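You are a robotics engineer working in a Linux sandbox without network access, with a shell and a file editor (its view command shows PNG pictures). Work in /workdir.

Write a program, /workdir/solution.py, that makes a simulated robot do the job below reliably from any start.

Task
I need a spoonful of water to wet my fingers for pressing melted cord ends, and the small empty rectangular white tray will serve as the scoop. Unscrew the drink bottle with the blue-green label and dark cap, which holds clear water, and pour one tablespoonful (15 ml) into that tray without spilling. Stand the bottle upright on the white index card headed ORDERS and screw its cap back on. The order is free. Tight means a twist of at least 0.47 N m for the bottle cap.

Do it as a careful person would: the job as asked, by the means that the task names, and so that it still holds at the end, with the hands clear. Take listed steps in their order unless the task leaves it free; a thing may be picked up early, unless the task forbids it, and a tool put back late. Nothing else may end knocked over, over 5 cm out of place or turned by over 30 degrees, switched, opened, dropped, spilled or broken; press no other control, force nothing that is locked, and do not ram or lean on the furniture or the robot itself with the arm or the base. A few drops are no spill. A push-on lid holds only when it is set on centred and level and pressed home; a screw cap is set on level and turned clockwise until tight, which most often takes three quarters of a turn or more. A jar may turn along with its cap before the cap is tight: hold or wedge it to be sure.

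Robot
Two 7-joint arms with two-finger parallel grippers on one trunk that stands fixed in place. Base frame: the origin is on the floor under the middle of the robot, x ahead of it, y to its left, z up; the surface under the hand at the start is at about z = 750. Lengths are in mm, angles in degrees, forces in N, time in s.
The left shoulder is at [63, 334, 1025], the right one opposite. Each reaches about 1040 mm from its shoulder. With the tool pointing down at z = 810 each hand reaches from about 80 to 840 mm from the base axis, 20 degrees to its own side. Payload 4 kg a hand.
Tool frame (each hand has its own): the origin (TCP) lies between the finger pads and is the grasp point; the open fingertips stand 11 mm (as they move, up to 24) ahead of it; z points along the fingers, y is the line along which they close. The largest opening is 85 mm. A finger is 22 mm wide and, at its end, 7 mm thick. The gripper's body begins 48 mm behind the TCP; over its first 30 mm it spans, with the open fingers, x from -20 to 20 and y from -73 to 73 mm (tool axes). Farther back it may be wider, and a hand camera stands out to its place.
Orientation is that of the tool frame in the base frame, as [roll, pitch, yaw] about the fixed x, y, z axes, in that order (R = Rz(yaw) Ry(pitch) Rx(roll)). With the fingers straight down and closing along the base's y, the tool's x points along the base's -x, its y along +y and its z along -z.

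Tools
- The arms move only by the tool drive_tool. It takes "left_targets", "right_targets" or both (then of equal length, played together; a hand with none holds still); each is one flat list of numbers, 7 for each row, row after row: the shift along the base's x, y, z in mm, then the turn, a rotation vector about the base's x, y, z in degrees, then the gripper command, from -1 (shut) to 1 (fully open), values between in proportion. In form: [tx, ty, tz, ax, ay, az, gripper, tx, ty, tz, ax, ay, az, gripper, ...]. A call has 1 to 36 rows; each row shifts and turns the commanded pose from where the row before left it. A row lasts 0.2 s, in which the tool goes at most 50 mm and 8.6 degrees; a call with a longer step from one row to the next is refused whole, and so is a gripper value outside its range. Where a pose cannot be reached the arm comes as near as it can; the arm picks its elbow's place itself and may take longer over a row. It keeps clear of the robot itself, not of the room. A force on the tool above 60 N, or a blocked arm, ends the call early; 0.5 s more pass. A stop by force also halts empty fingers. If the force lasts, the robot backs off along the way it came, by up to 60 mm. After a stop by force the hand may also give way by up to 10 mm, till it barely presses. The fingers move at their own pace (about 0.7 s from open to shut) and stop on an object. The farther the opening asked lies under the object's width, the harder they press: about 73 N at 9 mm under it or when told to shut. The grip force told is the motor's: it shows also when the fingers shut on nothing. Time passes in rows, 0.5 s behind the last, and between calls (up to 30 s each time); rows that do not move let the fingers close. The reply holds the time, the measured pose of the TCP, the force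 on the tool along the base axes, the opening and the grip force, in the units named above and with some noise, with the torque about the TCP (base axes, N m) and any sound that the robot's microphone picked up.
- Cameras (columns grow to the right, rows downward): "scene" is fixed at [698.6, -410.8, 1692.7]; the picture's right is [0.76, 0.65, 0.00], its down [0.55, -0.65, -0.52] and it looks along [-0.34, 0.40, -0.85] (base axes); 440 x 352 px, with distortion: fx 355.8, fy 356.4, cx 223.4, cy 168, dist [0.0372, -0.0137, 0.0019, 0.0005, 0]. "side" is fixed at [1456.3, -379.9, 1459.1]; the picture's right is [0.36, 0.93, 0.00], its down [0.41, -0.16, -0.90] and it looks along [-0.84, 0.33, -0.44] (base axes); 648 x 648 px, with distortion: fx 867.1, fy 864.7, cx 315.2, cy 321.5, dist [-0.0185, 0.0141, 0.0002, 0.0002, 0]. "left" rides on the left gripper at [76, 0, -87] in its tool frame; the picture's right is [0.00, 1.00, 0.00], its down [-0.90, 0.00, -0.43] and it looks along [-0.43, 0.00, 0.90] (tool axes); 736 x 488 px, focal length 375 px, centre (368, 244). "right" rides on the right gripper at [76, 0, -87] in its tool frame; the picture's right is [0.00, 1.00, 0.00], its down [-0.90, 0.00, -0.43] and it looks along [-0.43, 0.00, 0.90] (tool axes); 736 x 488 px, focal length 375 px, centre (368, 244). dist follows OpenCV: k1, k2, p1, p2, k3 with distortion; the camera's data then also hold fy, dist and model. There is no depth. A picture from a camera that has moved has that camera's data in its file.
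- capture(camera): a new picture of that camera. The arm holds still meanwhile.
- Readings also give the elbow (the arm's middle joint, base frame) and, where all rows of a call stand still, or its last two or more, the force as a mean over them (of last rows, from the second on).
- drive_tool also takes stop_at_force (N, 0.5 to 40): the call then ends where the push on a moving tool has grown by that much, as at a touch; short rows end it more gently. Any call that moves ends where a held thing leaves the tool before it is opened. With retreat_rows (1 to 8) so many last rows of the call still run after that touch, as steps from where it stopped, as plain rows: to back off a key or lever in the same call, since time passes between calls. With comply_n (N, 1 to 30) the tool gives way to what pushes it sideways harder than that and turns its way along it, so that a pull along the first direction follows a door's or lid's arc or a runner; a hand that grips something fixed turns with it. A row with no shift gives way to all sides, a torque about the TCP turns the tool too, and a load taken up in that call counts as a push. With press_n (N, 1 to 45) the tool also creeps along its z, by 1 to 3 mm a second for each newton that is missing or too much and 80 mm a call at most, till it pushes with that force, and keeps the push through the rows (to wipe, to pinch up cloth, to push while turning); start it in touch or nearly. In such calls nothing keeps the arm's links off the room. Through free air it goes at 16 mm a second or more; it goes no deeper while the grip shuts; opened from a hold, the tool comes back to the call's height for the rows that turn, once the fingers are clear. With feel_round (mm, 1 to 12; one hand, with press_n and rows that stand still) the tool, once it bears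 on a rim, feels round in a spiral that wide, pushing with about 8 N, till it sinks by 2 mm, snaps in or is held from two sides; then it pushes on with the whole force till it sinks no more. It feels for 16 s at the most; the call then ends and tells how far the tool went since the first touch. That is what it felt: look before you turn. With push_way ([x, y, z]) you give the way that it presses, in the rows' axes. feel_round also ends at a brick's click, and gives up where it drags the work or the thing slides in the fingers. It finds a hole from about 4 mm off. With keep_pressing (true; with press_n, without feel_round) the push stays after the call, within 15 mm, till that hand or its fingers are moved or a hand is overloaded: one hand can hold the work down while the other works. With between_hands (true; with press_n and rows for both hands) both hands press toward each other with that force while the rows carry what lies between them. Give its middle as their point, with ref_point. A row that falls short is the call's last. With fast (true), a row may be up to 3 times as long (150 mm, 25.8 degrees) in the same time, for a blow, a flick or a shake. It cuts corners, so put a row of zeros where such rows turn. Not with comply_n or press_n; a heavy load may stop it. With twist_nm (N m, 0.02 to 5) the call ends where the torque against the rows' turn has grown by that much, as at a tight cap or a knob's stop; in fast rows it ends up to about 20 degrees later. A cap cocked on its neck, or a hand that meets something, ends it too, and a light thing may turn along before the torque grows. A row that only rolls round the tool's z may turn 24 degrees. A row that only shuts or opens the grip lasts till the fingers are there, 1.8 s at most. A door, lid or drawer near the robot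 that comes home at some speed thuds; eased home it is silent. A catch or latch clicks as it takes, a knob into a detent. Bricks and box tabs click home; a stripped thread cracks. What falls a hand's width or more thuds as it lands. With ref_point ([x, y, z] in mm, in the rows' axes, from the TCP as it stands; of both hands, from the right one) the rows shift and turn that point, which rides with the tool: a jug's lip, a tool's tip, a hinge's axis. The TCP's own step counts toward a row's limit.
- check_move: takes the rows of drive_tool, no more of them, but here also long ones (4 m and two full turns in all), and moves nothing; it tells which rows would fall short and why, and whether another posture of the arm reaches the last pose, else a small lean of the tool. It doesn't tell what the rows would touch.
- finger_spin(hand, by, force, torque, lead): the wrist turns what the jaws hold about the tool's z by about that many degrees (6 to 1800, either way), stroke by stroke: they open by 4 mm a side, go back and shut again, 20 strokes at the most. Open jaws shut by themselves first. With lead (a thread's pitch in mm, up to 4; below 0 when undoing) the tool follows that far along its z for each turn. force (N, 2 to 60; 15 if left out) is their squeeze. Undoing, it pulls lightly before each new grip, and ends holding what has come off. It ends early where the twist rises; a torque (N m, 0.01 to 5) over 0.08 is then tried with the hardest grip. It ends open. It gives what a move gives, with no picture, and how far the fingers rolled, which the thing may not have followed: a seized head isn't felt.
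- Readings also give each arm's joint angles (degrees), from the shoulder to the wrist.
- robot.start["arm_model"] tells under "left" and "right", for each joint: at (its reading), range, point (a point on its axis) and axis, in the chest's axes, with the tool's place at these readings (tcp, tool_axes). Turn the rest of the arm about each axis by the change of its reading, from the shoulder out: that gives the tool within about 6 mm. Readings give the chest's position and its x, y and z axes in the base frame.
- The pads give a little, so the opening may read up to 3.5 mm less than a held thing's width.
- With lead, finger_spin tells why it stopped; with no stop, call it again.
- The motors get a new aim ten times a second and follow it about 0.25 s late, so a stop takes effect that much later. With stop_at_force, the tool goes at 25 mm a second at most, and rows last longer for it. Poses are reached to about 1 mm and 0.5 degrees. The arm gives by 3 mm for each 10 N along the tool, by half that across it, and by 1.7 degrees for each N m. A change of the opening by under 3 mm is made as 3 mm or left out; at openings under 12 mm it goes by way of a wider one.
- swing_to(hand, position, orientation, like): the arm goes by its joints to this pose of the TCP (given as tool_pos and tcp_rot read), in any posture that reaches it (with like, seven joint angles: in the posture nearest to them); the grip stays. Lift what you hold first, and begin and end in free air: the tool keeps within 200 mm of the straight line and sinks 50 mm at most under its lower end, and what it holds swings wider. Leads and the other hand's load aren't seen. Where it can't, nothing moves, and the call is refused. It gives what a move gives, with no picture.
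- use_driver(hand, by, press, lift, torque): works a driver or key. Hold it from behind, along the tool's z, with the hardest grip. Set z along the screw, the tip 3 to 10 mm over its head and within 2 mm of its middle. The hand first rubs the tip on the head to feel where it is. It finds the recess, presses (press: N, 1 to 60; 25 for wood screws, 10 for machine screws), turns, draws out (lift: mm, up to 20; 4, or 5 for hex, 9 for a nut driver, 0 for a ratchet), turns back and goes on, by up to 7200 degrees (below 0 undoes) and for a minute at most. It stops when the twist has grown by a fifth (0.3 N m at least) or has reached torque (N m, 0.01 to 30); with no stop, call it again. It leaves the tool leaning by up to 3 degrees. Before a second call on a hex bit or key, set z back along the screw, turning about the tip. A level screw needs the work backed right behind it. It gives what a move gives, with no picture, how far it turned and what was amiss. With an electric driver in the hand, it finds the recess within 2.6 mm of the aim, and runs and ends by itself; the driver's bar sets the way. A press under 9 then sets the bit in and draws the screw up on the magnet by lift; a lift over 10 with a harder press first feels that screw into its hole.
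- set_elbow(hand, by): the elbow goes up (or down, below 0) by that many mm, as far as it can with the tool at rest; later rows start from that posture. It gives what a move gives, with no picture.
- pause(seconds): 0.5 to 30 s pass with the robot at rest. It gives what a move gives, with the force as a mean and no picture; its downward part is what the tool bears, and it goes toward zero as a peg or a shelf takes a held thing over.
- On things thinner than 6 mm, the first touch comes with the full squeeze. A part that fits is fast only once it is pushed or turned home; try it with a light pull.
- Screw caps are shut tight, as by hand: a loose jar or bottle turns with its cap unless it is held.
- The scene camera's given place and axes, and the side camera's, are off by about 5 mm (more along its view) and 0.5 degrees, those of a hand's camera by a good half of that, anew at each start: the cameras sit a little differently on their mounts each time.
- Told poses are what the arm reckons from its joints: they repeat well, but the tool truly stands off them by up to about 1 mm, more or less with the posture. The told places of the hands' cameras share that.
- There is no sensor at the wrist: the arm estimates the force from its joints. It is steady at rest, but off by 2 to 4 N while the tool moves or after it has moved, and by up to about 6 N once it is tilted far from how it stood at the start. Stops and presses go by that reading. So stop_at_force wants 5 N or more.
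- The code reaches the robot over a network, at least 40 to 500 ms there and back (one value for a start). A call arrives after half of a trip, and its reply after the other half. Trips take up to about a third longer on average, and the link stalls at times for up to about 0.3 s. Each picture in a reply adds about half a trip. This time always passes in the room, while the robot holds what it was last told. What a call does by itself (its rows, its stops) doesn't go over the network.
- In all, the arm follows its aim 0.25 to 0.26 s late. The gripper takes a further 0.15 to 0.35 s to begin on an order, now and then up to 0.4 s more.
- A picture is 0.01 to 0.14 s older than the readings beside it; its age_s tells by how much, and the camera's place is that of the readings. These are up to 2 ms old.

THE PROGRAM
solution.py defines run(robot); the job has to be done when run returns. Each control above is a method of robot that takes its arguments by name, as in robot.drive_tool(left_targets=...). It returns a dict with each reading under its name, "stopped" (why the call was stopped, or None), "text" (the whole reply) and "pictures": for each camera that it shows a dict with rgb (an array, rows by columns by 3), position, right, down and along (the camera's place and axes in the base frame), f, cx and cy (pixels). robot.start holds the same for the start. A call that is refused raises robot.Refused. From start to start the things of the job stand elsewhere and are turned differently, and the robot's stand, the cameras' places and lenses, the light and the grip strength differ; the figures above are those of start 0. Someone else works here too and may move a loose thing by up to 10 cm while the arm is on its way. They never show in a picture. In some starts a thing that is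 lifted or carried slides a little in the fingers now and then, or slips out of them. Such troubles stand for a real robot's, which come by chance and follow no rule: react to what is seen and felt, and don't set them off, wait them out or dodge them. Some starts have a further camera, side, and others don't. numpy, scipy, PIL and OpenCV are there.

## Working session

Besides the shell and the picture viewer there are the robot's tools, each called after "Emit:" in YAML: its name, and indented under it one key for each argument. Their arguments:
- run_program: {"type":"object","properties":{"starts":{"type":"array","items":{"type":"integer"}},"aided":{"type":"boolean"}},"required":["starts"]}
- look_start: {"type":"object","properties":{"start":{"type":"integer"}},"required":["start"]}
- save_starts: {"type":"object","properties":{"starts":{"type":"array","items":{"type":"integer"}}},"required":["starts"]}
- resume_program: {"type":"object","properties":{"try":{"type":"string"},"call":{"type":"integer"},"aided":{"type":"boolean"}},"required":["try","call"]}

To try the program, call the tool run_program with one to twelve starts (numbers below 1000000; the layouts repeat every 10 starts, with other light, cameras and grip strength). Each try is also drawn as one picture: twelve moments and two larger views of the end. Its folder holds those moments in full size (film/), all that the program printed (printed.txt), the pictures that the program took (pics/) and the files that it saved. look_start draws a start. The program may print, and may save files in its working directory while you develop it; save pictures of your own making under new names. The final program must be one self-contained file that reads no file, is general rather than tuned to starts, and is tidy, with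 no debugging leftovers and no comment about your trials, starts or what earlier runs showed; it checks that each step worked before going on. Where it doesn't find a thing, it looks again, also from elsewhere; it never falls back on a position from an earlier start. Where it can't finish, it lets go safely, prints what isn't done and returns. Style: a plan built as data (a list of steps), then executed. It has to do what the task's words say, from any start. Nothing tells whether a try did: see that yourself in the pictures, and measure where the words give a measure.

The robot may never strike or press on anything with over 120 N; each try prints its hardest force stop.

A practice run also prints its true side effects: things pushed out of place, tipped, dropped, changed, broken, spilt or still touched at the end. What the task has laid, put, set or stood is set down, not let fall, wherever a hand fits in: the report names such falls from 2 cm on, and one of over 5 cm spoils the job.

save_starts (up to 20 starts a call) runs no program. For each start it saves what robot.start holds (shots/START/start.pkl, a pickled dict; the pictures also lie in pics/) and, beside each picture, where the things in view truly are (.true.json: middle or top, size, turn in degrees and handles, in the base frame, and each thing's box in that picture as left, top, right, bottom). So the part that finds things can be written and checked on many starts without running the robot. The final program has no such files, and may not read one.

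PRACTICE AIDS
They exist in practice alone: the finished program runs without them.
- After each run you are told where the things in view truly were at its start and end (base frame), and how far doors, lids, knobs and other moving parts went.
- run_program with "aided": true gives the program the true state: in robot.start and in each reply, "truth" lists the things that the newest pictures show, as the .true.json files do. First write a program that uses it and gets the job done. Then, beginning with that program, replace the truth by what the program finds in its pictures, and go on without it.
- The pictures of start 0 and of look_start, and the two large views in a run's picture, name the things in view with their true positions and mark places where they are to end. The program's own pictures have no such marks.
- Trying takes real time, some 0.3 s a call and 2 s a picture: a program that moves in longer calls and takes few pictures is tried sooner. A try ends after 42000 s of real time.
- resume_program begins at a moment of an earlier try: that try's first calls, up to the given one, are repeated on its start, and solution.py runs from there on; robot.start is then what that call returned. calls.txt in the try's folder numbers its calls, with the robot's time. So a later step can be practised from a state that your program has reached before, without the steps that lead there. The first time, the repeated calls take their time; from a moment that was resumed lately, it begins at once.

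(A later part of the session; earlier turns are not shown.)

```bash
cd /workdir && cat src/50_job.py
```

```text
# ---------------------------------------------------------------- the job

HOLD_OPENINGS, HOLD_FORCES = (61.5, 60.2, 59.0, 58.0, 57.0), (21.0, 30.0, 38.0)
CAP_GRIP_HEIGHT, CAP_CLEAR_OPENING, CAP_CARRY_OPENING = 211.0, 62.0, 35.0
THREAD_LEAD, TIGHT_TORQUE = 3.0, 0.75
TRAVEL_HEIGHT, LOW_LIFT, FULL_STRETCH = 300.0, 12.0, 645.0
PARKED = {"left": from_above((420, 430), 380, 0), "right": from_above((420, -400), 380, 0)}
MOST_ROUNDS, MOST_SIPS, MOST_CARRIES = 9, 10, 8


class Job:
    """The steps of the job, and what is known of the things on the table."""

    def __init__(self, robot):
        self.hands = Hands(robot)
        self.bottle = self.tray = self.card = self.clutter = None
        self.azimuth = self.grip = self.water = self.way = self.pour = None
        self.hold, self.label_errors, self.cap_is_off = 0, {}, False

    # -- looking

    def survey(self):
        hands = self.hands
        views = [(hand, View(hands.state["pictures"][hand])) for hand in HANDS]
        for hand, y in (("left", 270), ("right", -130)):
            hands.swing(hand, from_above((480, y), 400, 0))
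            views.append((hand, hands.look(hand)))
        for hand, y, side in (("left", 270, 1), ("right", -130, -1)):
            for pose in (from_above((400, y), 330, -88 * side), from_above((470, y - 40 * side), 420, 88 * side)):
                hands.travel(hand, pose)
                views.append((hand, hands.look(hand)))
        hands.camera_error = mounting_errors(views)
        views = [view for _, view in views]
        self.bottle, self.tray, self.card = (self.agreed(name, find, views[2:]) for name, find in
                                             (("bottle", find_bottle), ("tray", find_tray), ("card", find_card)))
        self.clutter = find_clutter(views, [(BOTTLE_BODY, self.bottle), (TRAY_BODY, self.tray), (CARD_SHAPE, self.card)])

    def agreed(self, name, find, views):
        """The place on which the views agree best; where none shows the thing, the hands search the table."""
        found = [place for place in map(find, views) if place is not None]
        if found:
            return min(found, key=lambda place: sum(np.linalg.norm(place[:2] - other[:2]) for other in found))
        for hand, other, spot in (("left", "right", (430, 280)), ("right", "left", (430, -150)), ("right", "left", (480, 50))):
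            self.park(other)
            try:
                return self.locate(hand, name, find, np.array(spot))
            except Failed:
                continue
        raise Failed(f"the {name} is nowhere to be seen")

    def locate(self, hand, name, find, last, level=0.0):
        """Look for a thing from above where it last was, then at a slant from several sides."""
        hands, arm = self.hands, self.hands.arms[hand]
        lean = 1 if arm.stretch(last) > 430 else -1
        self.rise(hand)
        for height, swerve, slant in ((410, 0, 10 * lean), (450, 0, 25 * lean), (450, 65, 28), (450, -65, 28), (500, 0, 10)):
            try:
                hands.travel(hand, looking_at(last, level, height, arm.facing(last) + swerve, slant))
            except Failed:
                continue
            place = find(hands.look(hand))
            if place is not None:
                return place
        raise Failed(f"the {name} is no longer to be seen")

    def locate_card(self):
        def find(view):
            return find_card(view.covered_by(placed(BOTTLE_BODY, self.bottle)))

        self.card = self.locate("left", "card", find, self.card)

    def locate_bottle(self, hand):
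        self.bottle = self.locate(hand, "bottle", lambda view: find_bottle(view, self.bottle), self.bottle, CAP_TOP)

    def bottle_is_still_there(self, hand):
        place = find_bottle(self.hands.look(hand), self.bottle)
        if place is None or np.linalg.norm(place - self.bottle) > 8:
            return False
        self.bottle = place
        return True

    def room_at(self, spots, others=()):
        """How far each spot lies from the tray, the clutter and the others."""
        things = np.vstack([placed(evenly(TRAY_SHAPE, 5), self.tray)[:, :2], self.tray[:2], self.clutter, *others])
        return np.linalg.norm(spots[:, None] - things, axis=-1).min(axis=1)

    def free_spot(self, spots, near, room, others=()):
        """Of the spots, the nearest one that has so much room."""
        spots = np.reshape(spots, (-1, 3))[:, :2]
        return spots[np.argmin(np.linalg.norm(spots - near, axis=1) - 10 * np.minimum(self.room_at(spots, others), room))]

    def lift_for(self, spot):
        """How high the bottle is carried to a spot: low, so that it stays on its foot if it slips out."""
        is_free = self.room_at(np.linspace(self.bottle, spot, 40)).min() > BOTTLE_RADIUS + 15
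        return LOW_LIFT if is_free else LOW_LIFT + TRAY_HEIGHT

    def rise(self, hand):
        position, axes = self.hands.aim[hand]
        if position[2] < TABLE + TRAVEL_HEIGHT - 15:
            self.hands.go(hand, (at_height(position, TRAVEL_HEIGHT), axes), 30)

    def park(self, hand):
        self.rise(hand)
        self.hands.travel(hand, PARKED[hand])

    # -- holding the bottle

    def take_bottle(self):
        hands = self.hands
        self.park("left")
        for _ in range(4):
            self.locate_bottle("right")
            self.azimuth, joints = plan_grip(hands.arms["left"], self.bottle, self.clutter)
            self.label_errors.clear()
            hands.swing("left", side_grip(self.bottle, self.azimuth, STAND_OFF, SWING_RISE), joints)
            if self.bottle_is_still_there("right") and self.close_in() and self.bottle_is_still_there("right"):
                return
            self.leave_bottle()
        raise Failed("the left hand got no hold of the bottle")

    def close_in(self):
        """Take the bottle from the side, guided by the left camera, which also gauges the water
        from two distances. Its error along the way is learnt while the cap still shows the true place.
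        Tells whether the bottle stayed in its place and is held."""
        hands, way, water = self.hands, heading(self.azimuth)[:2], {}
        self.grip = side_grip(self.bottle, self.azimuth)
        for back in (STAND_OFF, 100, 55):
            hands.go("left", side_grip(self.bottle, self.azimuth, back), 25)
            view = hands.look("left")
            label = find_label(view)
            if label is not None:
                error = self.label_errors.setdefault(back, np.clip((label[:2] - self.bottle) @ way, -8, 8))
                last, self.bottle = self.bottle, label[:2] - error * way
                if np.linalg.norm(self.bottle - last) > 15:
                    return False
                water[back] = water_in_bottle(view, label)
        if not water:
            return False
        self.water = np.array([water.get(STAND_OFF), water.get(100)], float)
        for back in (55, 0):
            hands.go("left", side_grip(self.bottle, self.azimuth, back), 12)
            hands.trim("left", side_grip(self.bottle, self.azimuth, back))
        return self.squeeze()

    def squeeze(self, force=HOLD_FORCES[0]):
        """Close the left hand no farther than that force needs, since the bottle is thin."""
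        hands = self.hands
        for self.hold in range(self.hold, len(HOLD_OPENINGS)):
            hands.grip("left", 68)
            hands.grip("left", HOLD_OPENINGS[self.hold])
            if hands.read("left", "gripper_force") > force:
                break
        self.grip = hands.pose("left")
        return self.holds_bottle()

    def holds_bottle(self):
        return self.hands.read("left", "gripper_force") > 8 and self.hands.read("left", "width") > self.hands.opening["left"] + 1

    def back_out(self):
        hands = self.hands
        hands.grip("left", OPEN)
        behind = (at_height(self.bottle, 0) - hands.aim["left"][0]) @ heading(self.azimuth)
        hands.shift("left", -heading(self.azimuth) * max(STAND_OFF - behind, 0), 20)
        self.grip = None

    def leave_bottle(self):
        self.back_out()
        position, axes = self.hands.aim["left"]
        self.hands.go("left", (at_height(position, GRIP_HEIGHT + SWING_RISE), axes))

    def set_down(self):
        """Lower the bottle onto the table, let it settle upright and grip it afresh.
        If it has slipped out, it is sought under the hand."""
        hands = self.hands
        if self.holds_bottle():
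            hands.go("left", (self.grip[0] + 14 * UP, self.grip[1]), 10)
            hands.lower("left", 28)
        else:
            self.bottle = hands.pose("left")[0][:2]
        for _ in range(4):
            self.back_out()
            if self.close_in():
                return
        raise Failed("the left hand did not get hold of the bottle again")

    def bring_within_reach(self):
        """Move the bottle, if need be, to a free spot where either hand can reach its cap from above."""
        hands = self.hands
        spots = [spot for spot in table_grid((380, -120), (560, 130), 10).reshape(-1, 3)
                 if all(arm.stretch(spot) < FULL_STRETCH - 25 for arm in hands.arms.values())]
        for _ in range(4):
            if all(arm.stretch(self.bottle) < FULL_STRETCH for arm in hands.arms.values()):
                return
            self.tray = self.locate("right", "tray", find_tray, self.tray)
            spot = self.free_spot(spots, self.bottle, BOTTLE_RADIUS + 35)
            lift = self.lift_for(spot)
            hands.bear("left", [side_grip(place, self.azimuth, 0, lift) for place in (self.bottle, spot)], 12)
            self.bottle, self.grip = spot, side_grip(spot, self.azimuth)
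            self.set_down()
            self.locate_bottle("right")
        raise Failed("the bottle stays too far away")

    # -- the cap

    def reach_for_cap(self, hand):
        """Put the open fingers round the cap; tells whether the bottle stayed where it was."""
        hands = self.hands
        facing = hands.arms[hand].facing(self.bottle)
        hands.go(hand, from_above(self.bottle, CAP_TOP + 42, facing), 30, CAP_CLEAR_OPENING)
        if not self.bottle_is_still_there(hand):
            return False
        hands.go(hand, from_above(self.bottle, CAP_GRIP_HEIGHT, facing), 10)
        hands.trim(hand, from_above(self.bottle, CAP_GRIP_HEIGHT, facing))
        return True

    def holds_cap(self, hand):
        return abs(self.hands.read(hand, "width") - 2 * CAP_RADIUS) < 4 and self.hands.read(hand, "gripper_force") > 8

    def unscrew(self):
        hands = self.hands
        for force in HOLD_FORCES:
            if hands.read("left", "gripper_force") < force - 4:
                self.squeeze(force)
            if self.reach_for_cap("right"):
                outcome = hands.spin("right", by=-720, force=30, torque=2.0, lead=-THREAD_LEAD)
                if "come off" in outcome and self.holds_cap("right"):
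                    hands.opening["right"], self.cap_is_off = 0.0, True
                    return hands.shift("right", 30 * UP, 8)
                hands.grip("right", CAP_CLEAR_OPENING)
            self.locate_bottle("right")
        raise Failed("the cap did not come off")

    def set_cap_on(self):
        """Set the cap level on the neck and feel for its seat; tells whether it went down over the neck."""
        hands = self.hands
        facing = hands.arms["right"].facing(self.bottle)
        grip = self.azimuth, hands.read("left", "width")
        self.bottle = self.locate("right", "bottle's neck", lambda view: find_neck(view, self.bottle, *grip),
                                  self.bottle, CAP_TOP)
        held = cap_in_hand(hands.look("right"), hands.pose("right"))
        if held is None or not self.holds_cap("right"):
            raise Failed("the cap is no longer in the right hand")
        top, lean = held
        lean *= abs(lean) > 3
        foot = top + turn([0, lean, 0])[:, 2] * (CAP_TOP - CAP_FOOT)
        axes = tool_axes(facing, 90) @ turn([0, -lean, 0])
        over = at_height(self.bottle, BOTTLE_HEIGHT + 6) - axes @ foot, axes
        hands.go("right", (over[0] + 15 * UP, axes), 25)
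        hands.go("right", over, 8)
        hands.trim("right", over)
        hands.follow("right", [hands.aim["right"]] * 3, press_n=10, feel_round=5, push_way=[0, 0, -1])
        position, axes = hands.pose("right")
        foot = position + axes @ foot
        if foot[2] > TABLE + BOTTLE_HEIGHT - 4.5:
            return False
        self.bottle = foot[:2]
        return True

    def screw_on(self):
        hands = self.hands
        if not any(self.set_cap_on() for _ in range(3)):
            raise Failed("the cap would not go over the neck")
        hands.grip("right", CAP_CLEAR_OPENING)
        self.cap_is_off = False
        for force in HOLD_FORCES:
            if hands.read("left", "gripper_force") < force - 4:
                self.squeeze(force)
            self.locate_bottle("right")
            if self.reach_for_cap("right"):
                outcome = hands.spin("right", by=900, force=30, torque=TIGHT_TORQUE, lead=THREAD_LEAD)
                hands.grip("right", CAP_CLEAR_OPENING)
                if "rose to the torque" in outcome:
                    return
        raise Failed("the cap did not get tight")

    # -- pouring

    def can_pour(self, pour):
        return self.hands.can_follow("left", [pour.pose(0, 0)] + pour.approach(95, 12))

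    def watch_tray(self):
        """Choose a way to pour, with the right hand's camera over the tray. The last way is kept if it still serves."""
        hands, foot = self.hands, at_height(self.bottle, 0)
        if self.way is not None and check_tray(hands.look("right"), self.tray) is not None:
            pour = Pour(self.grip, foot, self.tray, *self.way)
            if self.can_pour(pour):
                return pour
        for _ in range(3):
            self.tray = self.locate("right", "tray", find_tray, self.tray)
            ways = plan_pours(hands.arms, hands.read("left", "joint angles"), self.grip, foot, self.tray, self.clutter)
            for pour, watch in ways[:6]:
                try:
                    self.rise("right")
                    hands.travel("right", (at_height(watch[0], TRAVEL_HEIGHT), watch[1]))
                    hands.go("right", watch, 35)
                except Failed:
                    continue
                if check_tray(hands.look("right"), self.tray) is None:
                    break
                if self.can_pour(pour):
                    self.way = pour.toward, pour.spin
                    return pour
        raise Failed("no way was found to tip the bottle over the tray")

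    def tip(self, poses):
        return not self.hands.follow("left", poses) and self.holds_bottle()

    def sip(self, peak):
        """Tip the bottle to peak for a moment, and back to where nothing flows."""
        shares = np.concatenate([smooth(7), [1, 1], 1 - smooth(6), [0, 0]])
        return self.tip([self.pour.pose(REST_TILT + (peak - REST_TILT) * s) for s in shares])

    def pour_round(self, flow):
        """Bring the bottle over the tray and pour the sips that flow asks for. Tells whether the
        bottle stayed fast in the fingers and the tray in its place; if not, the round ends at once."""
        hands = self.hands
        self.pour = self.watch_tray()
        as_gripped = hands.look("left")
        followed = (self.tip(hands.line("left", self.pour.pose(0, 0), 10))
                    and self.tip(self.pour.approach(REST_TILT, 35) + [self.pour.pose(REST_TILT)]))
        puddle = None
        for _ in range(MOST_SIPS):
            if not followed or slid_in_fingers(as_gripped, hands.look("left")):
                return False
            view = hands.look("right")
            tray = check_tray(view, self.tray)
            if tray is None:
                return False
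            if puddle is None:
                puddle = Puddle(tray, view)
            else:
                flow.saw(puddle.share(view))
            peak = flow.next_tilt()
            if peak is None:
                break
            followed = self.sip(peak)
            flow.sipped(peak)
        return True

    def stand_bottle(self):
        """Take the bottle back along the way it came, stand it up and grip it afresh."""
        hands = self.hands
        if self.pour is not None:
            way_back, self.pour = self.pour.approach(REST_TILT, 30)[::-1] + [self.pour.pose(0, 0)], None
            nearest = np.argmin([np.linalg.norm(turn_between(hands.aim["left"][1], axes)) for _, axes in way_back])
            if self.holds_bottle():
                hands.follow("left", hands.line("left", way_back[nearest], 25) + way_back[nearest + 1:])
            self.set_down()
        if not self.holds_bottle():
            raise Failed("the bottle is no longer in the left hand")

    def pour_spoonful(self):
        """Pour in rounds. After each the bottle is stood up, and its water level tells what has come out."""
        at_first = self.water
        flow = Flow(known_mean(at_first, BRIM_FULL))
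        for _ in range(MOST_ROUNDS):
            steady = self.pour_round(flow)
            self.stand_bottle()
            flow.gauge(known_mean(at_first - self.water, flow.poured), steady)
            if flow.gauged > SPOONFUL + OVER_BY:
                raise Failed(f"about {flow.gauged:.0f} ml came out")
            if flow.gauged > SPOONFUL - SHORT_BY:
                return
        raise Failed(f"only about {flow.gauged:.0f} ml came out")

    # -- the card

    def carry_to_card(self):
        self.park("right")
        self.leave_bottle()
        for _ in range(MOST_CARRIES):
            self.locate_card()
            self.locate_bottle("left")
            along, across = abs((self.bottle - self.card[:2]) @ turn(UP * self.card[2])[:2, :2])
            if along < 20 and across < 9:
                return
            if self.reach_for_cap("left"):
                self.carry()
        raise Failed("the bottle does not stand on the card")

    def carry(self):
        """Carry the bottle by its cap to the card. If it slips out, the hand rises clear before it opens."""
        hands, lift = self.hands, self.lift_for(self.card[:2])
        hands.grip("left", CAP_CARRY_OPENING)
        way = [from_above(place, CAP_GRIP_HEIGHT + lift, hands.arms["left"].facing(place)) for place in (self.bottle, self.card)]
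        hands.bear("left", way, 14)
        if self.holds_cap("left"):
            hands.lower("left", lift + 14)
        else:
            self.rise("left")
        hands.grip("left", CAP_CLEAR_OPENING)
        self.bottle = hands.pose("left")[0][:2]

    # -- letting go

    def clear_right_hand(self):
        """A cap that is still off is laid on a free spot of the table."""
        hands = self.hands
        if self.cap_is_off and self.holds_cap("right"):
            spot = self.free_spot(table_grid((330, -330), (560, -60), 20), np.array([420, -300]), 150, [self.bottle])
            self.rise("right")
            facing = hands.arms["right"].facing(spot)
            hands.travel("right", from_above(spot, TRAVEL_HEIGHT, facing))
            hands.go("right", from_above(spot, 45, facing), 30)
            hands.lower("right", 40)
        if hands.opening["right"] < CAP_CLEAR_OPENING:
            hands.grip("right", CAP_CLEAR_OPENING)
        self.park("right")

    def clear_left_hand(self):
        hands = self.hands
        if self.grip is not None:
            if self.holds_bottle():
                hands.lower("left", hands.pose("left")[0][2] - TABLE - GRIP_HEIGHT + 12)
            self.leave_bottle()
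        elif hands.opening["left"] < CAP_CLEAR_OPENING:
            hands.lower("left", hands.pose("left")[0][2] - TABLE - CAP_GRIP_HEIGHT + 12)
            hands.grip("left", CAP_CLEAR_OPENING)
        self.park("left")


# Each step: its name, what it does, and the step without which it cannot be done.
PLAN = [
    ("find the bottle, the tray and the card", Job.survey, None),
    ("take hold of the bottle", Job.take_bottle, Job.survey),
    ("bring the cap within reach", Job.bring_within_reach, Job.take_bottle),
    ("unscrew the cap", Job.unscrew, Job.bring_within_reach),
    ("pour a tablespoonful into the tray", Job.pour_spoonful, Job.unscrew),
    ("stand the bottle up again", Job.stand_bottle, Job.unscrew),
    ("screw the cap on tight", Job.screw_on, Job.stand_bottle),
    ("stand the bottle on the card", Job.carry_to_card, Job.screw_on),
    ("clear the right hand", Job.clear_right_hand, None),
    ("clear the left hand", Job.clear_left_hand, None),
]


def run(robot):
    job, done = Job(robot), {None}
    for name, step, needed in PLAN:
        try:
            if needed not in done:
                raise Failed("an earlier step failed")
            step(job)
            done.add(step)
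        except Exception as reason:
            print(f"Not done: {name}: {reason}")
```

```bash
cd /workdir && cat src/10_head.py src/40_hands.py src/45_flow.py
```

```text
"""Pour a tablespoonful of water from the teal-labelled bottle into the white tray, screw the cap
back on and stand the bottle on the ORDERS card.

The left hand holds the bottle and pours in short sips. The right hand takes the cap off, keeps it,
and measures the puddle in the tray with its camera. Lengths are in mm and angles in degrees.
"""
import cv2
import numpy as np
from scipy import ndimage, optimize
from scipy.spatial.transform import Rotation

TABLE = 750.0
UP = np.array([0.0, 0.0, 1.0])
CAMERA_IN_TOOL = np.array([76.0, 0.0, -87.0])

BOTTLE_HEIGHT, BOTTLE_RADIUS, MOUTH_RADIUS, COLLAR_RADIUS = 204.0, 37.0, 17.0, 19.4
LABEL_FOOT, LABEL_RADIUS = 94.0, 35.8
GROOVE_HEIGHTS, ML_PER_MM = np.array([30.5, 50.5]), 4.15
CAP_FOOT, CAP_TOP, CAP_RADIUS = 192.0, 207.0, 20.5
TRAY_SIZE, TRAY_HEIGHT, TRAY_CORNER = (120.0, 85.0), 18.0, 12.0
CARD_SIZE = (127.0, 76.0)


class Failed(Exception):
    """A step could not be done."""


# ---------------------------------------------------------------- geometry

def heading(azimuth):
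    return np.array([np.cos(np.radians(azimuth)), np.sin(np.radians(azimuth)), 0.0])


def azimuth_of(vector):
    return np.degrees(np.arctan2(vector[1], vector[0]))


def turn(rotation_vector):
    return cv2.Rodrigues(np.radians(np.asarray(rotation_vector, float)))[0]


def turn_between(start, end):
    return Rotation.from_matrix(end @ start.T).as_rotvec(degrees=True)


def tool_axes(azimuth, pitch):
    """Fingers pointing along azimuth, pitched down; at pitch 90 the camera lies toward azimuth."""
    z = heading(azimuth) * np.cos(np.radians(pitch)) - UP * np.sin(np.radians(pitch))
    y = heading(azimuth - 90)
    return np.column_stack([np.cross(y, z), y, z])


def at_height(xy, height):
    return np.array([xy[0], xy[1], TABLE + height])


def circle(radius, height, count=48):
    angle = np.linspace(0, 2 * np.pi, count, endpoint=False)
    return np.column_stack([radius * np.cos(angle), radius * np.sin(angle), np.full(count, height)])


def rounded_box(size, corner, height):
    points = []
    for k, (sx, sy) in enumerate(((1, 1), (-1, 1), (-1, -1), (1, -1))):
        middle = np.array([sx * (size[0] / 2 - corner), sy * (size[1] / 2 - corner), height])
        points += [middle + corner * heading(90 * k + a) for a in np.linspace(0, 90, 5)]
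    return np.array(points)


def evenly(ring, spacing):
    closed = np.vstack([ring, ring[:1]])
    along = np.append(0, np.cumsum(np.linalg.norm(np.diff(closed, axis=0), axis=1)))
    return np.column_stack([np.interp(np.arange(0, along[-1], spacing), along, values) for values in closed.T])


def placed(points, place):
    """Points of a thing that stands on the table at place: x, y and perhaps a yaw."""
    yaw = place[2] if len(place) > 2 else 0.0
    return points @ turn(UP * yaw).T + at_height(place, 0)


# ---------------------------------------------------------------- driving the robot

HANDS = ("left", "right")
OPEN = 85.0
MOST_ROWS = 36


class Hands:
    """The robot's controls, in terms of poses: (position, axes) of a tool."""

    def __init__(self, robot):
        self.robot = robot
        self.state = robot.start
        chest = np.array(robot.start["chest position"])
        self.arms = {hand: ArmModel(robot.start["arm_model"][hand], chest) for hand in HANDS}
        self.aim = {hand: self.pose(hand) for hand in HANDS}
        self.opening = {hand: OPEN for hand in HANDS}
        self.camera_error = {hand: np.zeros(6) for hand in HANDS}

    def call(self, name, **arguments):
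        try:
            reply = getattr(self.robot, name)(**arguments)
        except self.robot.Refused as refusal:
            raise Failed(f"{name} was refused: {refusal}") from refusal
        if "left_tool_pos" in reply:
            self.state = reply
        return reply

    def read(self, hand, name):
        return np.array(self.state[f"{hand}_{name}"], float)

    def pose(self, hand):
        return self.read(hand, "tool_pos"), Rotation.from_euler("xyz", self.read(hand, "tcp_rot"), True).as_matrix()

    def look(self, hand):
        return View(self.call("capture", camera=hand)["pictures"][hand], self.camera_error[hand])

    def rows(self, hand, poses):
        rows, last = [], self.aim[hand]
        for pose in poses:
            rows += [*(pose[0] - last[0]), *turn_between(last[1], pose[1]), 2 * self.opening[hand] / OPEN - 1]
            last = pose
        return [float(value) for value in rows]

    def follow(self, hand, poses, **options):
        """Go through the poses, one in each row. Returns why the hand stopped early, or None."""
        for first in range(0, len(poses), MOST_ROWS):
            part = poses[first:first + MOST_ROWS]
            stopped = self.call("drive_tool", **{f"{hand}_targets": self.rows(hand, part)}, **options)["stopped"]
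            here = self.pose(hand)
            astray = np.linalg.norm(here[0] - part[-1][0]) > 12 or np.linalg.norm(turn_between(here[1], part[-1][1])) > 5
            self.aim[hand] = here if stopped or astray or "press_n" in options else part[-1]
            if stopped or astray:
                return stopped or "it fell short"
        return None

    def can_follow(self, hand, poses):
        return "short" not in self.call("check_move", **{f"{hand}_targets": self.rows(hand, poses)})["text"]

    def line(self, hand, pose, speed):
        """Rows to pose at a peak speed in mm a row."""
        start = self.aim[hand]
        effort = max(np.linalg.norm(pose[0] - start[0]) / speed,
                     np.linalg.norm(turn_between(start[1], pose[1])) / min(8, speed / 4))
        return blend(start, pose, smooth(int(1.6 * effort) + 1)) + [pose]

    def go(self, hand, pose, speed=45.0, opening=None):
        if opening is not None:
            self.opening[hand] = opening
        stopped = self.follow(hand, self.line(hand, pose, speed))
        if stopped:
            raise Failed(f"the {hand} hand did not get to {np.round(pose[0])}: {stopped}")

    def bear(self, hand, poses, speed):
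        """Carry something through the poses, in straight lines. Tells whether nothing stopped the hand."""
        return not any(self.follow(hand, self.line(hand, pose, speed)) for pose in poses)

    def shift(self, hand, by, speed=45.0):
        self.go(hand, (self.aim[hand][0] + by, self.aim[hand][1]), speed)

    def trim(self, hand, pose):
        """Take out what is left between the hand and pose."""
        for _ in range(3):
            here, aim = self.pose(hand), self.aim[hand]
            miss, twist = pose[0] - here[0], turn_between(here[1], pose[1])
            if np.linalg.norm(miss) < 0.6 and np.linalg.norm(twist) < 0.35:
                return
            self.follow(hand, blend(aim, (aim[0] + 0.8 * miss, turn(0.8 * twist) @ aim[1]), [0.5, 1, 1]))

    def lower(self, hand, by, force=6.0):
        """Sink by at most so much; tells whether something was met."""
        position, axes = self.aim[hand]
        steps = np.linspace(0, by, int(by / 1.5) + 2)[1:]
        return bool(self.follow(hand, [(position - UP * s, axes) for s in steps], stop_at_force=force))

    def grip(self, hand, opening):
        self.opening[hand] = opening
        self.follow(hand, [self.aim[hand]] * 4)

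    def swing(self, hand, pose, joints=None):
        joints = self.arms[hand].posture(pose) if joints is None else joints
        if joints is None:
            raise Failed(f"{np.round(pose[0])} is out of the {hand} arm's reach")
        stopped = self.call("swing_to", hand=hand, position=pose[0].tolist(), like=joints.tolist(),
                            orientation=Rotation.from_matrix(pose[1]).as_euler("xyz", True).tolist())["stopped"]
        self.aim[hand] = self.pose(hand)
        if stopped:
            raise Failed(f"the {hand} arm did not get to {np.round(pose[0])}: {stopped}")
        self.go(hand, pose)

    def travel(self, hand, pose):
        """Go to a pose high over the table: straight where the joints allow it, else by a swing."""
        arm, path = self.arms[hand], self.line(hand, pose, 45.0)
        if arm.track(path[::3] + [pose], self.read(hand, "joint angles")) < 10 or self.follow(hand, path):
            self.swing(hand, pose)

    def spin(self, hand, **arguments):
        reply = self.call("finger_spin", hand=hand, **arguments)
        self.aim[hand] = self.pose(hand)
        return reply["stopped"] or ""


# ---------------------------------------------------------------- dosing

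SPOONFUL, SHORT_BY, OVER_BY, BRIM_FULL = 15.0, 1.4, 4.0, 215.0
REST_TILT = 84.5
WET_SHARES = np.linspace(0, 1, 51)
PUDDLE_ML = 11.0 * WET_SHARES + 8.0 * WET_SHARES ** 3


def known_mean(values, otherwise):
    known = values[np.isfinite(values)]
    return known.mean() if len(known) else otherwise


class Flow:
    """Reckons what the sips have given. A sip's yield grows steeply with its tilt past an onset.
    The water in the bottle tells the onset roughly, each grip shifts it a little, and each
    measurement narrows the belief in it."""

    STEEPNESS, DEGREES_PER_ML = 0.6, 0.035

    def __init__(self, in_bottle):
        offsets = np.arange(-5, 5, 0.02)
        self.onsets = 89.9 - 0.047 * (in_bottle - 189) + offsets
        self.belief_by_gauge = (1 + (offsets / 0.25) ** 2) ** -1.5
        self.belief = self.for_any_grip(self.belief_by_gauge)
        self.totals = np.zeros(len(offsets))
        self.gauged = self.seen = 0.0

    @staticmethod
    def for_any_grip(weights):
        return ndimage.gaussian_filter1d(weights, 10)

    @property
    def poured(self):
        return max(self.totals[np.argmax(self.belief)], self.seen)

    def tilt_for(self, amount, k):
        return self.onsets[k] + self.DEGREES_PER_ML * self.totals[k] + self.STEEPNESS * np.log(amount)

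    def next_tilt(self):
        """The tilt of the next sip, or None when it is time to gauge the bottle. Whatever the puddle
        seems to show, the sips may not give much more than the gauge alone leads one to expect."""
        best, expected = np.argmax(self.belief), np.argmax(self.belief_by_gauge)
        missing = SPOONFUL - self.poured
        slack = 1.25 if self.seen > self.gauged + 1 else 0.9
        allowed = self.gauged + slack * (SPOONFUL - self.gauged) - self.totals[expected]
        if min(missing, allowed) < 0.8:
            return None
        amount = min(missing, max(0.6 * missing, 2.5), 1.5 + self.totals[best], 4.0)
        return min(self.tilt_for(amount, best), self.tilt_for(allowed, expected))

    def agreement(self, amount, doubt):
        return (1 + ((self.totals - amount) / (2 * doubt)) ** 2) ** -2.5

    def sipped(self, tilt):
        self.totals += np.minimum(np.exp((tilt - self.tilt_for(1.0, slice(None))) / self.STEEPNESS), 40)

    def saw(self, share):
        """Take in the share of the tray's floor that has got wet since the last gauging."""
        share += np.interp(self.gauged, PUDDLE_ML, WET_SHARES)
        self.seen = max(self.seen, np.interp(share, WET_SHARES, PUDDLE_ML))
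        self.belief = self.belief * self.agreement(self.seen, 0.4 + 0.06 * self.seen)

    def gauge(self, amount, steady):
        """Take in how much is missing from the bottle. It tells of the onset only if the grip was steady."""
        if steady:
            self.belief_by_gauge *= self.for_any_grip(self.agreement(amount, 0.5))
        self.belief = self.for_any_grip(self.belief_by_gauge)
        self.gauged = self.seen = self.totals[:] = max(amount, 0.0)
```

```bash
cd /workdir && cat src/20_see.py
```

```text
# ---------------------------------------------------------------- seeing

UNIT_CIRCLE = circle(1, 0, 72)
CAP_SHAPE = circle(CAP_RADIUS - 0.3, CAP_TOP - 0.3)
BOTTLE_BODY = np.vstack([circle(BOTTLE_RADIUS + 2, 0), circle(BOTTLE_RADIUS + 2, 165), circle(CAP_RADIUS + 2, CAP_TOP)])
TRAY_SHAPE = rounded_box(TRAY_SIZE, TRAY_CORNER, TRAY_HEIGHT)
TRAY_BODY = np.vstack([TRAY_SHAPE, rounded_box(np.subtract(TRAY_SIZE, 6), TRAY_CORNER, 0)])
CARD_SHAPE = rounded_box(CARD_SIZE, 0.5, 1.0)
COLLAR_SHAPE = circle(COLLAR_RADIUS, CAP_FOOT - 1, 72)


class View:
    """A picture of a hand camera, kept as log colours. error is the camera's mounting error:
    a shift and a rotation vector in its own axes."""

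    def __init__(self, picture, error=np.zeros(6)):
        told = np.array([picture["right"], picture["down"], picture["along"]], float)
        self.told = np.array(picture["position"], float), Rotation.from_matrix(told).as_matrix()
        self.focal = picture["f"]
        self.centre = np.array([picture["cx"], picture["cy"]], float) - 0.5
        self.rgb = np.asarray(picture["rgb"], np.float32)
        self.log = np.log(cv2.GaussianBlur(self.rgb, (0, 0), 0.7) + 8)
        self.size = np.array(self.rgb.shape[1::-1])
        self.cover = np.zeros(self.rgb.shape[:2], np.uint8)
        self.correct(error)

    def covered_by(self, points):
        """Mark what lies behind a convex thing as hidden."""
        corners = np.clip(self.project(points), -3000, 3000).astype(np.int32)
        cv2.fillConvexPoly(self.cover, cv2.convexHull(corners), 1)
        return self

    def uncovered(self, pixels):
        return self.sample(pixels, self.cover) == 0

    def correct(self, error):
        self.origin = self.told[0] + error[:3] @ self.told[1]
        self.axes = turn(error[3:]) @ self.told[1]

    def on_plane(self, pixels, z):
        rays = np.concatenate([(pixels - self.centre) / self.focal, np.ones_like(pixels[..., :1])], -1) @ self.axes
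        return self.origin + rays * (z - self.origin[2]) / rays[..., 2:]

    def unhidden(self, pixels):
        """In the picture, uncovered, and clear of the hand's own open fingers."""
        across = abs(pixels[..., 0] - self.centre[0])
        fingers = (pixels[..., 1] > 285) & (across > 105) & (across < 185 + 1.6 * (pixels[..., 1] - 285))
        return self.shows(pixels) & self.uncovered(pixels) & ~fingers

    def project(self, points):
        local = (points - self.origin) @ self.axes.T
        return self.centre + self.focal * local[..., :2] / np.maximum(local[..., 2:], 1.0)

    def shows(self, pixels, margin=2):
        return np.all((pixels >= margin) & (pixels < self.size - margin), axis=-1)

    def sample(self, pixels, image=None):
        image = self.log if image is None else image
        grid = np.asarray(pixels, np.float32).reshape(len(pixels), -1, 2)
        values = cv2.remap(image, grid, None, cv2.INTER_LINEAR, borderMode=cv2.BORDER_REPLICATE)
        return values.reshape(np.shape(pixels)[:-1] + image.shape[2:])

    def outline(self, points, count=96):
        """Evenly spaced pixels round the silhouette of a convex thing, and outward normals."""
        hull = cv2.convexHull(self.project(points).astype(np.float32))[:, 0].astype(float)
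        sides = np.roll(hull, -1, axis=0) - hull
        lengths = np.linalg.norm(sides, axis=1)
        ends = np.cumsum(lengths)
        along = (np.arange(count) + 0.5) / count * ends[-1]
        k = np.searchsorted(ends, along)
        tangents = sides[k] / lengths[k, None]
        pixels = hull[k] + tangents * (along - ends[k] + lengths[k])[:, None]
        return pixels, np.column_stack([tangents[:, 1], -tangents[:, 0]])


def table_grid(low, high, step):
    xs, ys = np.arange(low[0], high[0], step), np.arange(low[1], high[1], step)
    return np.stack(np.meshgrid(xs, ys, [TABLE], indexing="ij"), axis=-1)[:, :, 0]


def grain_matches(first, second):
    """Pixels of two views that show the same spots of the table top."""
    step, half, search = 1.5, 18, 14
    grid = table_grid((220, -450), (720, 600), step)
    maps, seen = [], True
    for view in (first, second):
        pixels = view.project(grid)
        grey = view.sample(pixels).mean(axis=-1)
        maps.append(np.clip(grey - cv2.GaussianBlur(grey, (0, 0), 3), -0.12, 0.12))
        seen = seen & view.unhidden(pixels) & (np.linalg.norm(grid - view.origin, axis=-1) < 660)
    wide = half + search
    seen = ndimage.minimum_filter(seen, 2 * half + 1)
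    here, there = [], []
    for i in range(wide, grid.shape[0] - wide, 24):
        for j in range(wide, grid.shape[1] - wide, 24):
            if not seen[i, j]:
                continue
            fit = cv2.matchTemplate(maps[1][i - wide:i + wide + 1, j - wide:j + wide + 1],
                                    maps[0][i - half:i + half + 1, j - half:j + half + 1], cv2.TM_CCOEFF_NORMED)
            a, b = np.unravel_index(np.argmax(fit), fit.shape)
            rest = fit.copy()
            rest[max(a - 3, 0):a + 4, max(b - 3, 0):b + 4] = -1
            if min(a, b) == 0 or max(a, b) == 2 * search or fit[a, b] < max(0.3, rest.max() + 0.06):
                continue
            fine = [(v[0] - v[2]) / (2 * (v[0] - 2 * v[1] + v[2])) for v in (fit[a - 1:a + 2, b], fit[a, b - 1:b + 2])]
            here.append(grid[i, j])
            there.append(grid[i, j] + step * np.array([a - search + fine[0], b - search + fine[1], 0]))
    return first.project(np.reshape(here, (-1, 3))), second.project(np.reshape(there, (-1, 3)))


def mounting_errors(views):
    """Each hand camera's mounting error, such that all (hand, view) agree on the table's grain.
    The views are left corrected."""
    pairs = [(a, b, *grain_matches(a, b)) for k, (_, a) in enumerate(views) for _, b in views[:k]]
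    spread = np.tile([3, 3, 3, 0.4, 0.4, 0.4], 2)

    def apply(values):
        errors = {"left": values[:6], "right": values[6:]}
        for hand, view in views:
            view.correct(errors[hand])
        return errors

    def misses(values):
        apply(values)
        gaps = [(a.on_plane(p, TABLE) - b.on_plane(q, TABLE))[:, :2].ravel() for a, b, p, q in pairs]
        return np.concatenate(gaps + [0.5 * values / spread])

    values = np.zeros(12)
    for scale in (3.0, 0.7):
        values = optimize.least_squares(misses, values, loss="cauchy", f_scale=scale, x_scale=spread).x
    return apply(values)


def whiteness(log):
    return log[..., 2]


def blueness(log):
    return log[..., 2] - log[..., 0]


def tealness(log):
    return np.minimum(log[..., 1], log[..., 2]) - log[..., 0]


def wateriness(log):
    return blueness(log) - 0.5 * log[..., 0]


def steps_across(view, pixels, normals, quality, reach):
    """How much quality falls along the normals, at offsets from the pixels up to reach; and the offsets."""
    offsets = np.arange(-reach - 1.5, reach + 1.6, 0.5)
    profile = quality(view.sample(pixels[:, None] + normals[:, None] * offsets[:, None]))
    return profile[:, :-6] - profile[:, 6:], offsets[3:-3]


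def fit_outline(view, shape, place, quality, reaches, step_needed):
    """Move place till the shape's silhouette lies on edges where quality falls outward.
    Returns the place and the share of the uncovered silhouette that has such an edge."""
    place = np.array(place, float)
    for reach in reaches:
        pixels, normals = view.outline(placed(shape, place))
        steps, offsets = steps_across(view, pixels, normals, quality, reach)
        best = np.argmax(steps * (1 - 0.3 * (offsets / reach) ** 2), axis=1)
        height = steps[np.arange(len(best)), best]
        peak = np.clip(steps - 0.6 * height[:, None], 0, None) * (abs(offsets - offsets[best, None]) <= 2)
        gaps = (peak @ offsets) / (peak.sum(axis=1) + 1e-9)
        usable = (height > step_needed) & view.shows(pixels) & view.uncovered(pixels)
        if usable.sum() < 20:
            return place, 0.0
        extent = (view.project(placed(shape, place)) @ normals.T).max(axis=0)
        slopes = np.column_stack([(view.project(placed(shape, place + 0.2 * e)) @ normals.T).max(axis=0)
                                  - extent for e in np.eye(len(place))]) / 0.2
        if len(place) > 2:
            swung = placed(shape, place + [0, 0, 0.2])
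            slopes[:, 2] = np.sum((view.outline(swung)[0] - pixels) * normals, axis=1) / 0.2
            slopes[:, 2] *= abs(slopes[:, 2]) < 4
        change = np.zeros(len(place))
        for scale in (reach, reach / 2, reach / 4, 0.7):
            weight = usable / np.sqrt(1 + ((gaps - slopes @ change) / scale) ** 2)
            change = np.linalg.lstsq(slopes * weight[:, None], gaps * weight, rcond=1e-3)[0]
        place += change
    return place, np.sum(usable & (abs(gaps - slopes @ change) < 1.5)) / max(view.uncovered(pixels).sum(), 45)


def print_share(view, place):
    """The share of a white thing's face that is covered with dark print."""
    face = table_grid((-46, -28), (47, 29), 1.0) - UP * TABLE
    bright = view.sample(view.project(placed(face, place))).mean(axis=-1)
    return float(np.mean(ndimage.grey_closing(bright, size=7) - bright > 0.16))


def fit_tray(view, guess):
    place, support = fit_outline(view, TRAY_BODY, guess, whiteness, (7, 5, 3, 3), 0.1)
    return place, support * (print_share(view, place) < 0.03)


def fit_card(view, guess):
    place, support = fit_outline(view, CARD_SHAPE, guess, whiteness, (7, 5, 3, 3), 0.1)
    return place, support * (print_share(view, place) > 0.03)


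def polish(cost, guess, steps):
    return optimize.minimize(cost, guess, method="Nelder-Mead",
                             options=dict(initial_simplex=np.vstack([guess, guess + np.diag(steps)]), xatol=0.05))


def fit_ridge(view, ring, place, reach, flank):
    """Move place till a level ring of points lies on a light line, darker at flank mm to either side.
    Returns the place and the share of the ring that has such a line."""
    outward = np.cross(np.roll(ring, -1, axis=0) - np.roll(ring, 1, axis=0), UP)
    outward /= np.linalg.norm(outward, axis=1)[:, None]
    band = ring + np.array([-flank, -0.2 * flank, 0.2 * flank, flank])[:, None, None] * outward

    def contrasts(trial):
        inner, near, far, outer = whiteness(view.sample(view.project(placed(band, trial))))
        return (near + far) / 2 - np.array([inner, outer])

    def cost(trial):
        return -np.tanh(contrasts(trial) / 0.2).mean()

    shifts = np.arange(-reach, reach + 0.1, 1.0)
    steps = np.eye(len(place))
    place = min((place + a * steps[0] + b * steps[1] for a in shifts for b in shifts), key=cost)
    place = polish(cost, place, np.ones(len(place))).x
    found = contrasts(place)
    return place, float(np.mean((found.max(axis=0) > 0.15) & (found.min(axis=0) > -0.03)))


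def find_neck(view, guess, grip_azimuth, grip_width):
    """The place of the open bottle, by the light collar that the grip squeezes oval, or None."""
    oval = COLLAR_SHAPE * [1, grip_width / (2 * BOTTLE_RADIUS - 1), 1] @ turn(UP * grip_azimuth).T
    place, support = fit_ridge(view, oval, guess, 20, 2.8)
    return place if support > 0.6 else None


def check_tray(view, guess):
    """The place of the tray, if it is about where it was, or None."""
    place = fit_outline(view, TRAY_BODY, guess, whiteness, (7, 5, 3, 3), 0.1)[0]
    steps = steps_across(view, *view.outline(placed(TRAY_BODY, place)), whiteness, 3)[0]
    return place if np.mean(steps.max(axis=1) > 0.12) > 0.62 and np.linalg.norm(place - guess) < 7 else None


def fit_arc(view, arc, values, quality, reaches):
    """Adjust values till the points arc(values) lie on an edge across which quality rises downward
    in the picture. Returns the values and the share of the points that have such an edge."""
    values = np.array(values, float)
    for reach in reaches:
        pixels = view.project(arc(values))
        normals = np.gradient(pixels, axis=0) @ [[0, 1], [-1, 0]]
        normals *= np.sign(normals[:, 1].sum()) / np.linalg.norm(normals, axis=1)[:, None]
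        offsets = np.arange(-reach - 1, reach + 1.1, 0.25)
        profile = quality(view.sample(pixels[:, None] + normals[:, None] * offsets[:, None]))
        steps = ndimage.uniform_filter1d(profile[:, 8:] - profile[:, :-8], 3, axis=0)
        offsets, height = offsets[4:-4], steps.max(axis=1)
        peak = np.clip(steps - 0.6 * height[:, None], 0, None) * (abs(offsets - offsets[steps.argmax(axis=1), None]) <= 2)
        gaps = (peak @ offsets) / (peak.sum(axis=1) + 1e-9)
        usable = height > 0.05
        slopes = np.column_stack([np.sum((view.project(arc(values + e)) - pixels) * normals, axis=1)
                                  for e in np.eye(len(values))])
        change = np.zeros(len(values))
        for scale in (reach, reach / 2, reach / 4, 0.4, 0.4):
            weight = usable / np.sqrt(1 + ((gaps - slopes @ change) / scale) ** 2)
            change = np.linalg.lstsq(slopes * weight[:, None], gaps * weight, rcond=1e-3)[0]
        values += change
    return values, float(np.mean(usable & (abs(gaps - slopes @ change) < 0.8)))


def far_side(view, place, span):
    """Directions from a round thing's middle to the part of it that lies away from the camera."""
    away = azimuth_of(at_height(place, 0) - view.origin)
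    return np.array([heading(away + angle) for angle in np.arange(-span, span + 1, 2.0)])


def find_label(view):
    """The middle of the lower edge of the label, in a view of the standing bottle's side, or None."""
    patches = ndimage.label(tealness(view.log) > 0.5)[0]
    rows, columns = np.nonzero(patches == 1 + np.argmax(np.bincount(patches.ravel(), minlength=2)[1:]))
    if len(rows) < 300:
        return None
    lowest = np.array([columns[rows >= rows.max() - 2].mean(), rows.max()])
    nearest = view.on_plane(lowest, TABLE + LABEL_FOOT)
    middle = nearest + LABEL_RADIUS * far_side(view, nearest, 0)[0]
    for free, span, reaches in ((2, 60, (10, 4)), (3, 78, (3, 2, 2))):
        rim = middle - LABEL_RADIUS * far_side(view, middle, span)
        shift, support = fit_arc(view, lambda by: rim + by @ np.eye(3)[:free], np.zeros(free),
                                 lambda log: -tealness(log), reaches)
        middle = middle + shift @ np.eye(3)[:free]
    return middle if support > 0.6 and abs(middle[2] - TABLE - LABEL_FOOT) < 8 else None


def water_in_bottle(view, label):
    """The millilitres in the standing bottle, by how far the water's far edge lies under the label, or None."""
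    def edge(height, span):
        return label + (height - LABEL_FOOT) * UP + LABEL_RADIUS * far_side(view, label, span)

    heights = np.arange(20, 60, 0.25)
    profile = wateriness(view.sample(view.project(np.array([edge(height, 60) for height in heights]))))
    rises = -ndimage.gaussian_filter1d(profile, 3, axis=0, order=1)
    guess = heights[np.argmax(np.percentile(rises, 30, axis=1))]
    (height,), support = fit_arc(view, lambda values: edge(values[0], 40), [guess], wateriness, (3, 2, 2))
    in_groove = np.maximum(0, 1 - abs(height - GROOVE_HEIGHTS) / 4).sum()
    return ML_PER_MM * (height + 0.9 * in_groove) if support > 0.35 else None


def slid_in_fingers(before, now):
    """Whether the label of the held bottle has shifted between two views of the holding hand's camera."""
    def pattern(view):
        grey = view.log.mean(axis=-1)
        return np.clip(cv2.GaussianBlur(grey, (0, 0), 1.5) - cv2.GaussianBlur(grey, (0, 0), 5), -0.1, 0.1)

    old, new, reach, shifts = pattern(before), pattern(now), 35, []
    for top in (200, 330):
        fit = cv2.matchTemplate(new[top - reach:top + 115 + reach, 290:450], old[top:top + 115, 300:440], cv2.TM_CCOEFF_NORMED)
        shifts.append(abs(np.argmax(fit.max(axis=1)) - reach))
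    return max(shifts) > 7


def cap_edges(view, top, axes):
    """The changes of colour across the rim of a cap's top and across the near side of its foot.
    The third of the axes points from the top to the foot."""
    rim = UNIT_CIRCLE @ axes.T
    sight = view.origin - top
    distance = np.linalg.norm(sight)
    near = rim[np.argsort(rim @ sight)[-20:]] if np.linalg.norm(sight @ axes[:, :2]) > 0.35 * distance else rim[:0]
    edges = top + np.vstack([rim * (CAP_RADIUS - 0.3), near * CAP_RADIUS + axes[:, 2] * (CAP_TOP - CAP_FOOT)])
    across = np.vstack([rim, near]) * 1.6 * distance / view.focal
    inner, outer = view.sample(view.project(np.array([edges - across, edges + across])))
    return np.linalg.norm(inner - outer, axis=-1) + 2 * abs(blueness(inner - outer))


def fit_cap(view, guess):
    """The place of a cap that sits on the bottle, screwed home or loose, and the share of its edges that show."""
    def fit(height):
        def edges(place):
            return cap_edges(view, at_height(place, height), tool_axes(0, 90))

        def cost(place):
            return -np.tanh(edges(place) / 1.2).mean()

        best = polish(cost, min((guess + (x, y) for x in range(-4, 5) for y in range(-4, 5)), key=cost), [1, 1])
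        return best.fun + 0.005 * (height - CAP_TOP), best.x, float(np.mean(edges(best.x) > 0.7))

    return min(map(fit, (CAP_TOP, CAP_TOP + 3)), key=lambda found: found[0])[1:]


def cap_in_hand(view, pose):
    """The middle of the held cap's top in tool axes and its lean about the tool's y, or None."""
    def edges(trial):
        return cap_edges(view, pose[0] + pose[1] @ trial[:3], pose[1] @ turn([0, trial[3], 0]))

    def cost(trial):
        return -np.tanh(edges(trial) / 0.6).mean() + 2e-4 * trial[3] ** 2

    trials = [np.array([x, y, z, 0.0]) for x in range(-12, 13) for y in (-1, 0, 1) for z in range(-16, 17)]
    best = min((polish(cost, trial, [1, 0.5, 1, 4]) for trial in sorted(trials, key=cost)[:6]),
               key=lambda result: result.fun).x
    return (best[:3], best[3]) if np.mean(edges(best) > 0.25) > 0.8 else None


def outline_votes(view, grid, ring, quality, yaws):
    """For each yaw, a map of how well edges in the view follow a level ring at each grid point."""
    step = grid[1, 0, 0] - grid[0, 0, 0]
    pixels = view.project(grid + UP * ring[0, 2])
    slope = np.stack(np.gradient(cv2.GaussianBlur(quality(view.sample(pixels)), (0, 0), 1.0)))
    slope *= view.unhidden(pixels) / (np.linalg.norm(slope, axis=0) + 0.05)
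    points = evenly(ring, 1.0)
    inward = np.cross(UP, np.roll(points, -1, axis=0) - points) / len(points)
    half = int(np.linalg.norm(ring[:, :2], axis=1).max() / step) + 2
    votes = []
    for yaw in yaws:
        cells = np.rint(points @ turn(UP * yaw).T / step).astype(int) + half
        kernels = np.zeros((2 * half + 1, 2 * half + 1, 3), np.float32)
        np.add.at(kernels, (cells[:, 0], cells[:, 1]), inward @ turn(UP * yaw).T)
        votes.append(sum(cv2.filter2D(slope[k].astype(np.float32), -1, kernels[..., k].copy(),
                                      borderType=cv2.BORDER_CONSTANT) for k in (0, 1)))
    return np.array(votes)


def best_places(votes, grid, yaws, count):
    score = votes.max(axis=0)
    for _ in range(count):
        i, j = np.unravel_index(np.argmax(score), score.shape)
        yield np.append(grid[i, j, :2], yaws[np.argmax(votes[:, i, j])])
        score[max(i - 10, 0):i + 11, max(j - 10, 0):j + 11] = -1


WORK_AREA = table_grid((160, -560), (780, 660), 2.0)


def find_flat(view, ring, fit):
    """The place of the tray or the card in a view, or None."""
    yaws = np.arange(0, 180, 5)
    votes = outline_votes(view, WORK_AREA, ring, whiteness, yaws)
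    place, support = max((fit(view, guess) for guess in best_places(votes, WORK_AREA, yaws, 3)),
                         key=lambda found: found[1])
    return place if support > 0.68 else None


def find_tray(view):
    return find_flat(view, TRAY_SHAPE, fit_tray)


def find_card(view):
    return find_flat(view, CARD_SHAPE, fit_card)


def wood_colour(view):
    pixels = view.project(WORK_AREA[::4, ::4])
    return np.median(view.sample(pixels)[view.unhidden(pixels)], axis=0)


def find_bottle(view, near=None):
    """The place of the upright bottle with a blue cap, or None. It is known by the teal label under
    the cap, or else by being near where it was last seen."""
    wood = wood_colour(view)
    votes = outline_votes(view, WORK_AREA, CAP_SHAPE, blueness, [0])
    for guess in best_places(votes, WORK_AREA, [0], 3):
        place, support = fit_cap(view, guess[:2])
        top = np.median(view.sample(view.project(placed(circle(13, CAP_TOP), place))), axis=0) - wood
        band = np.vstack([circle(LABEL_RADIUS, LABEL_FOOT + k) for k in (1, 4)])
        label = view.sample(view.project(placed(band, place))) - wood
        known = np.percentile(tealness(label), 85) > 0.36 if near is None else np.linalg.norm(place - near) < 160
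        if support > 0.72 and blueness(top) > 0.4 and top[0] < 0.2 and known:
            return place
    return None


def find_clutter(views, known):
    """Spots where something stands on the table: no view shows bare wood behind them, at 45 mm up.
    The known things, given as (shape, place), are left out."""
    grid = WORK_AREA[::3, ::3] + UP * 45
    odd, bare = np.zeros(grid.shape[:2]), np.zeros(grid.shape[:2])
    for view in views:
        for shape, place in known:
            view.covered_by(placed(shape * [1.2, 1.2, 1.02], place))
        pixels = view.project(grid)
        change = view.sample(pixels) - wood_colour(view)
        strange = (change.mean(axis=-1) < -0.55) | (abs(blueness(change)) > 0.45) | (tealness(change) > 0.4)
        odd += view.unhidden(pixels) & strange
        bare += view.unhidden(pixels) & ~strange
    solid = ndimage.binary_opening((odd >= 2) & (bare == 0), np.ones((3, 3)))
    return grid[solid][:, :2]


class Puddle:
    """Finds the water in the tray by comparing a view with an earlier one from the same place."""

    FLOOR = 2.5

    def __init__(self, tray, before):
        grid = table_grid((-90, -75), (90, 75), 0.5) - UP * (TABLE - self.FLOOR)
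        self.points = placed(grid, tray)
        self.floor, self.around = self.outside_rim(grid) < -4, self.outside_rim(grid) > 8
        eye = (before.origin - at_height(tray, 0)) @ turn(UP * tray[2])
        sight_lines = grid + (eye - grid) * (TRAY_HEIGHT - self.FLOOR) / (eye[2] - self.FLOOR)
        seen = (self.outside_rim(grid) < -6) & (self.outside_rim(sight_lines) < -5)
        self.nearest_seen = tuple(ndimage.distance_transform_edt(~seen, return_indices=True)[1])
        self.before = self.flat(before)

    @staticmethod
    def outside_rim(points):
        beyond = abs(points[..., :2]) - np.array(TRAY_SIZE) / 2 + TRAY_CORNER
        return np.linalg.norm(np.maximum(beyond, 0), axis=-1) + np.minimum(beyond.max(axis=-1), 0) - TRAY_CORNER

    def flat(self, view):
        return cv2.GaussianBlur(view.sample(view.project(self.points), view.rgb), (0, 0), 2.5) + 1

    def wet(self, view):
        now = self.flat(view)
        light = self.before.mean(axis=-1)
        gain = np.median((now / self.before)[self.around & (light > np.median(light[self.around]))])
        ceiling = 252 * min(gain, 1)
        change = np.log(np.minimum(now, ceiling) / np.minimum(self.before * gain, ceiling))
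        cyan = change[..., 1:].mean(axis=-1) - change[..., 0]
        wet = np.hypot(np.maximum(cyan, 0) / 0.02, change.mean(axis=-1) / 0.07) > 1
        wet = ndimage.binary_closing(ndimage.binary_opening(wet, np.ones((5, 5))), np.ones((7, 7)))
        return wet[self.nearest_seen] & self.floor

    def share(self, view):
        """The share of the floor that has become wet."""
        return self.wet(view).sum() / self.floor.sum()
```

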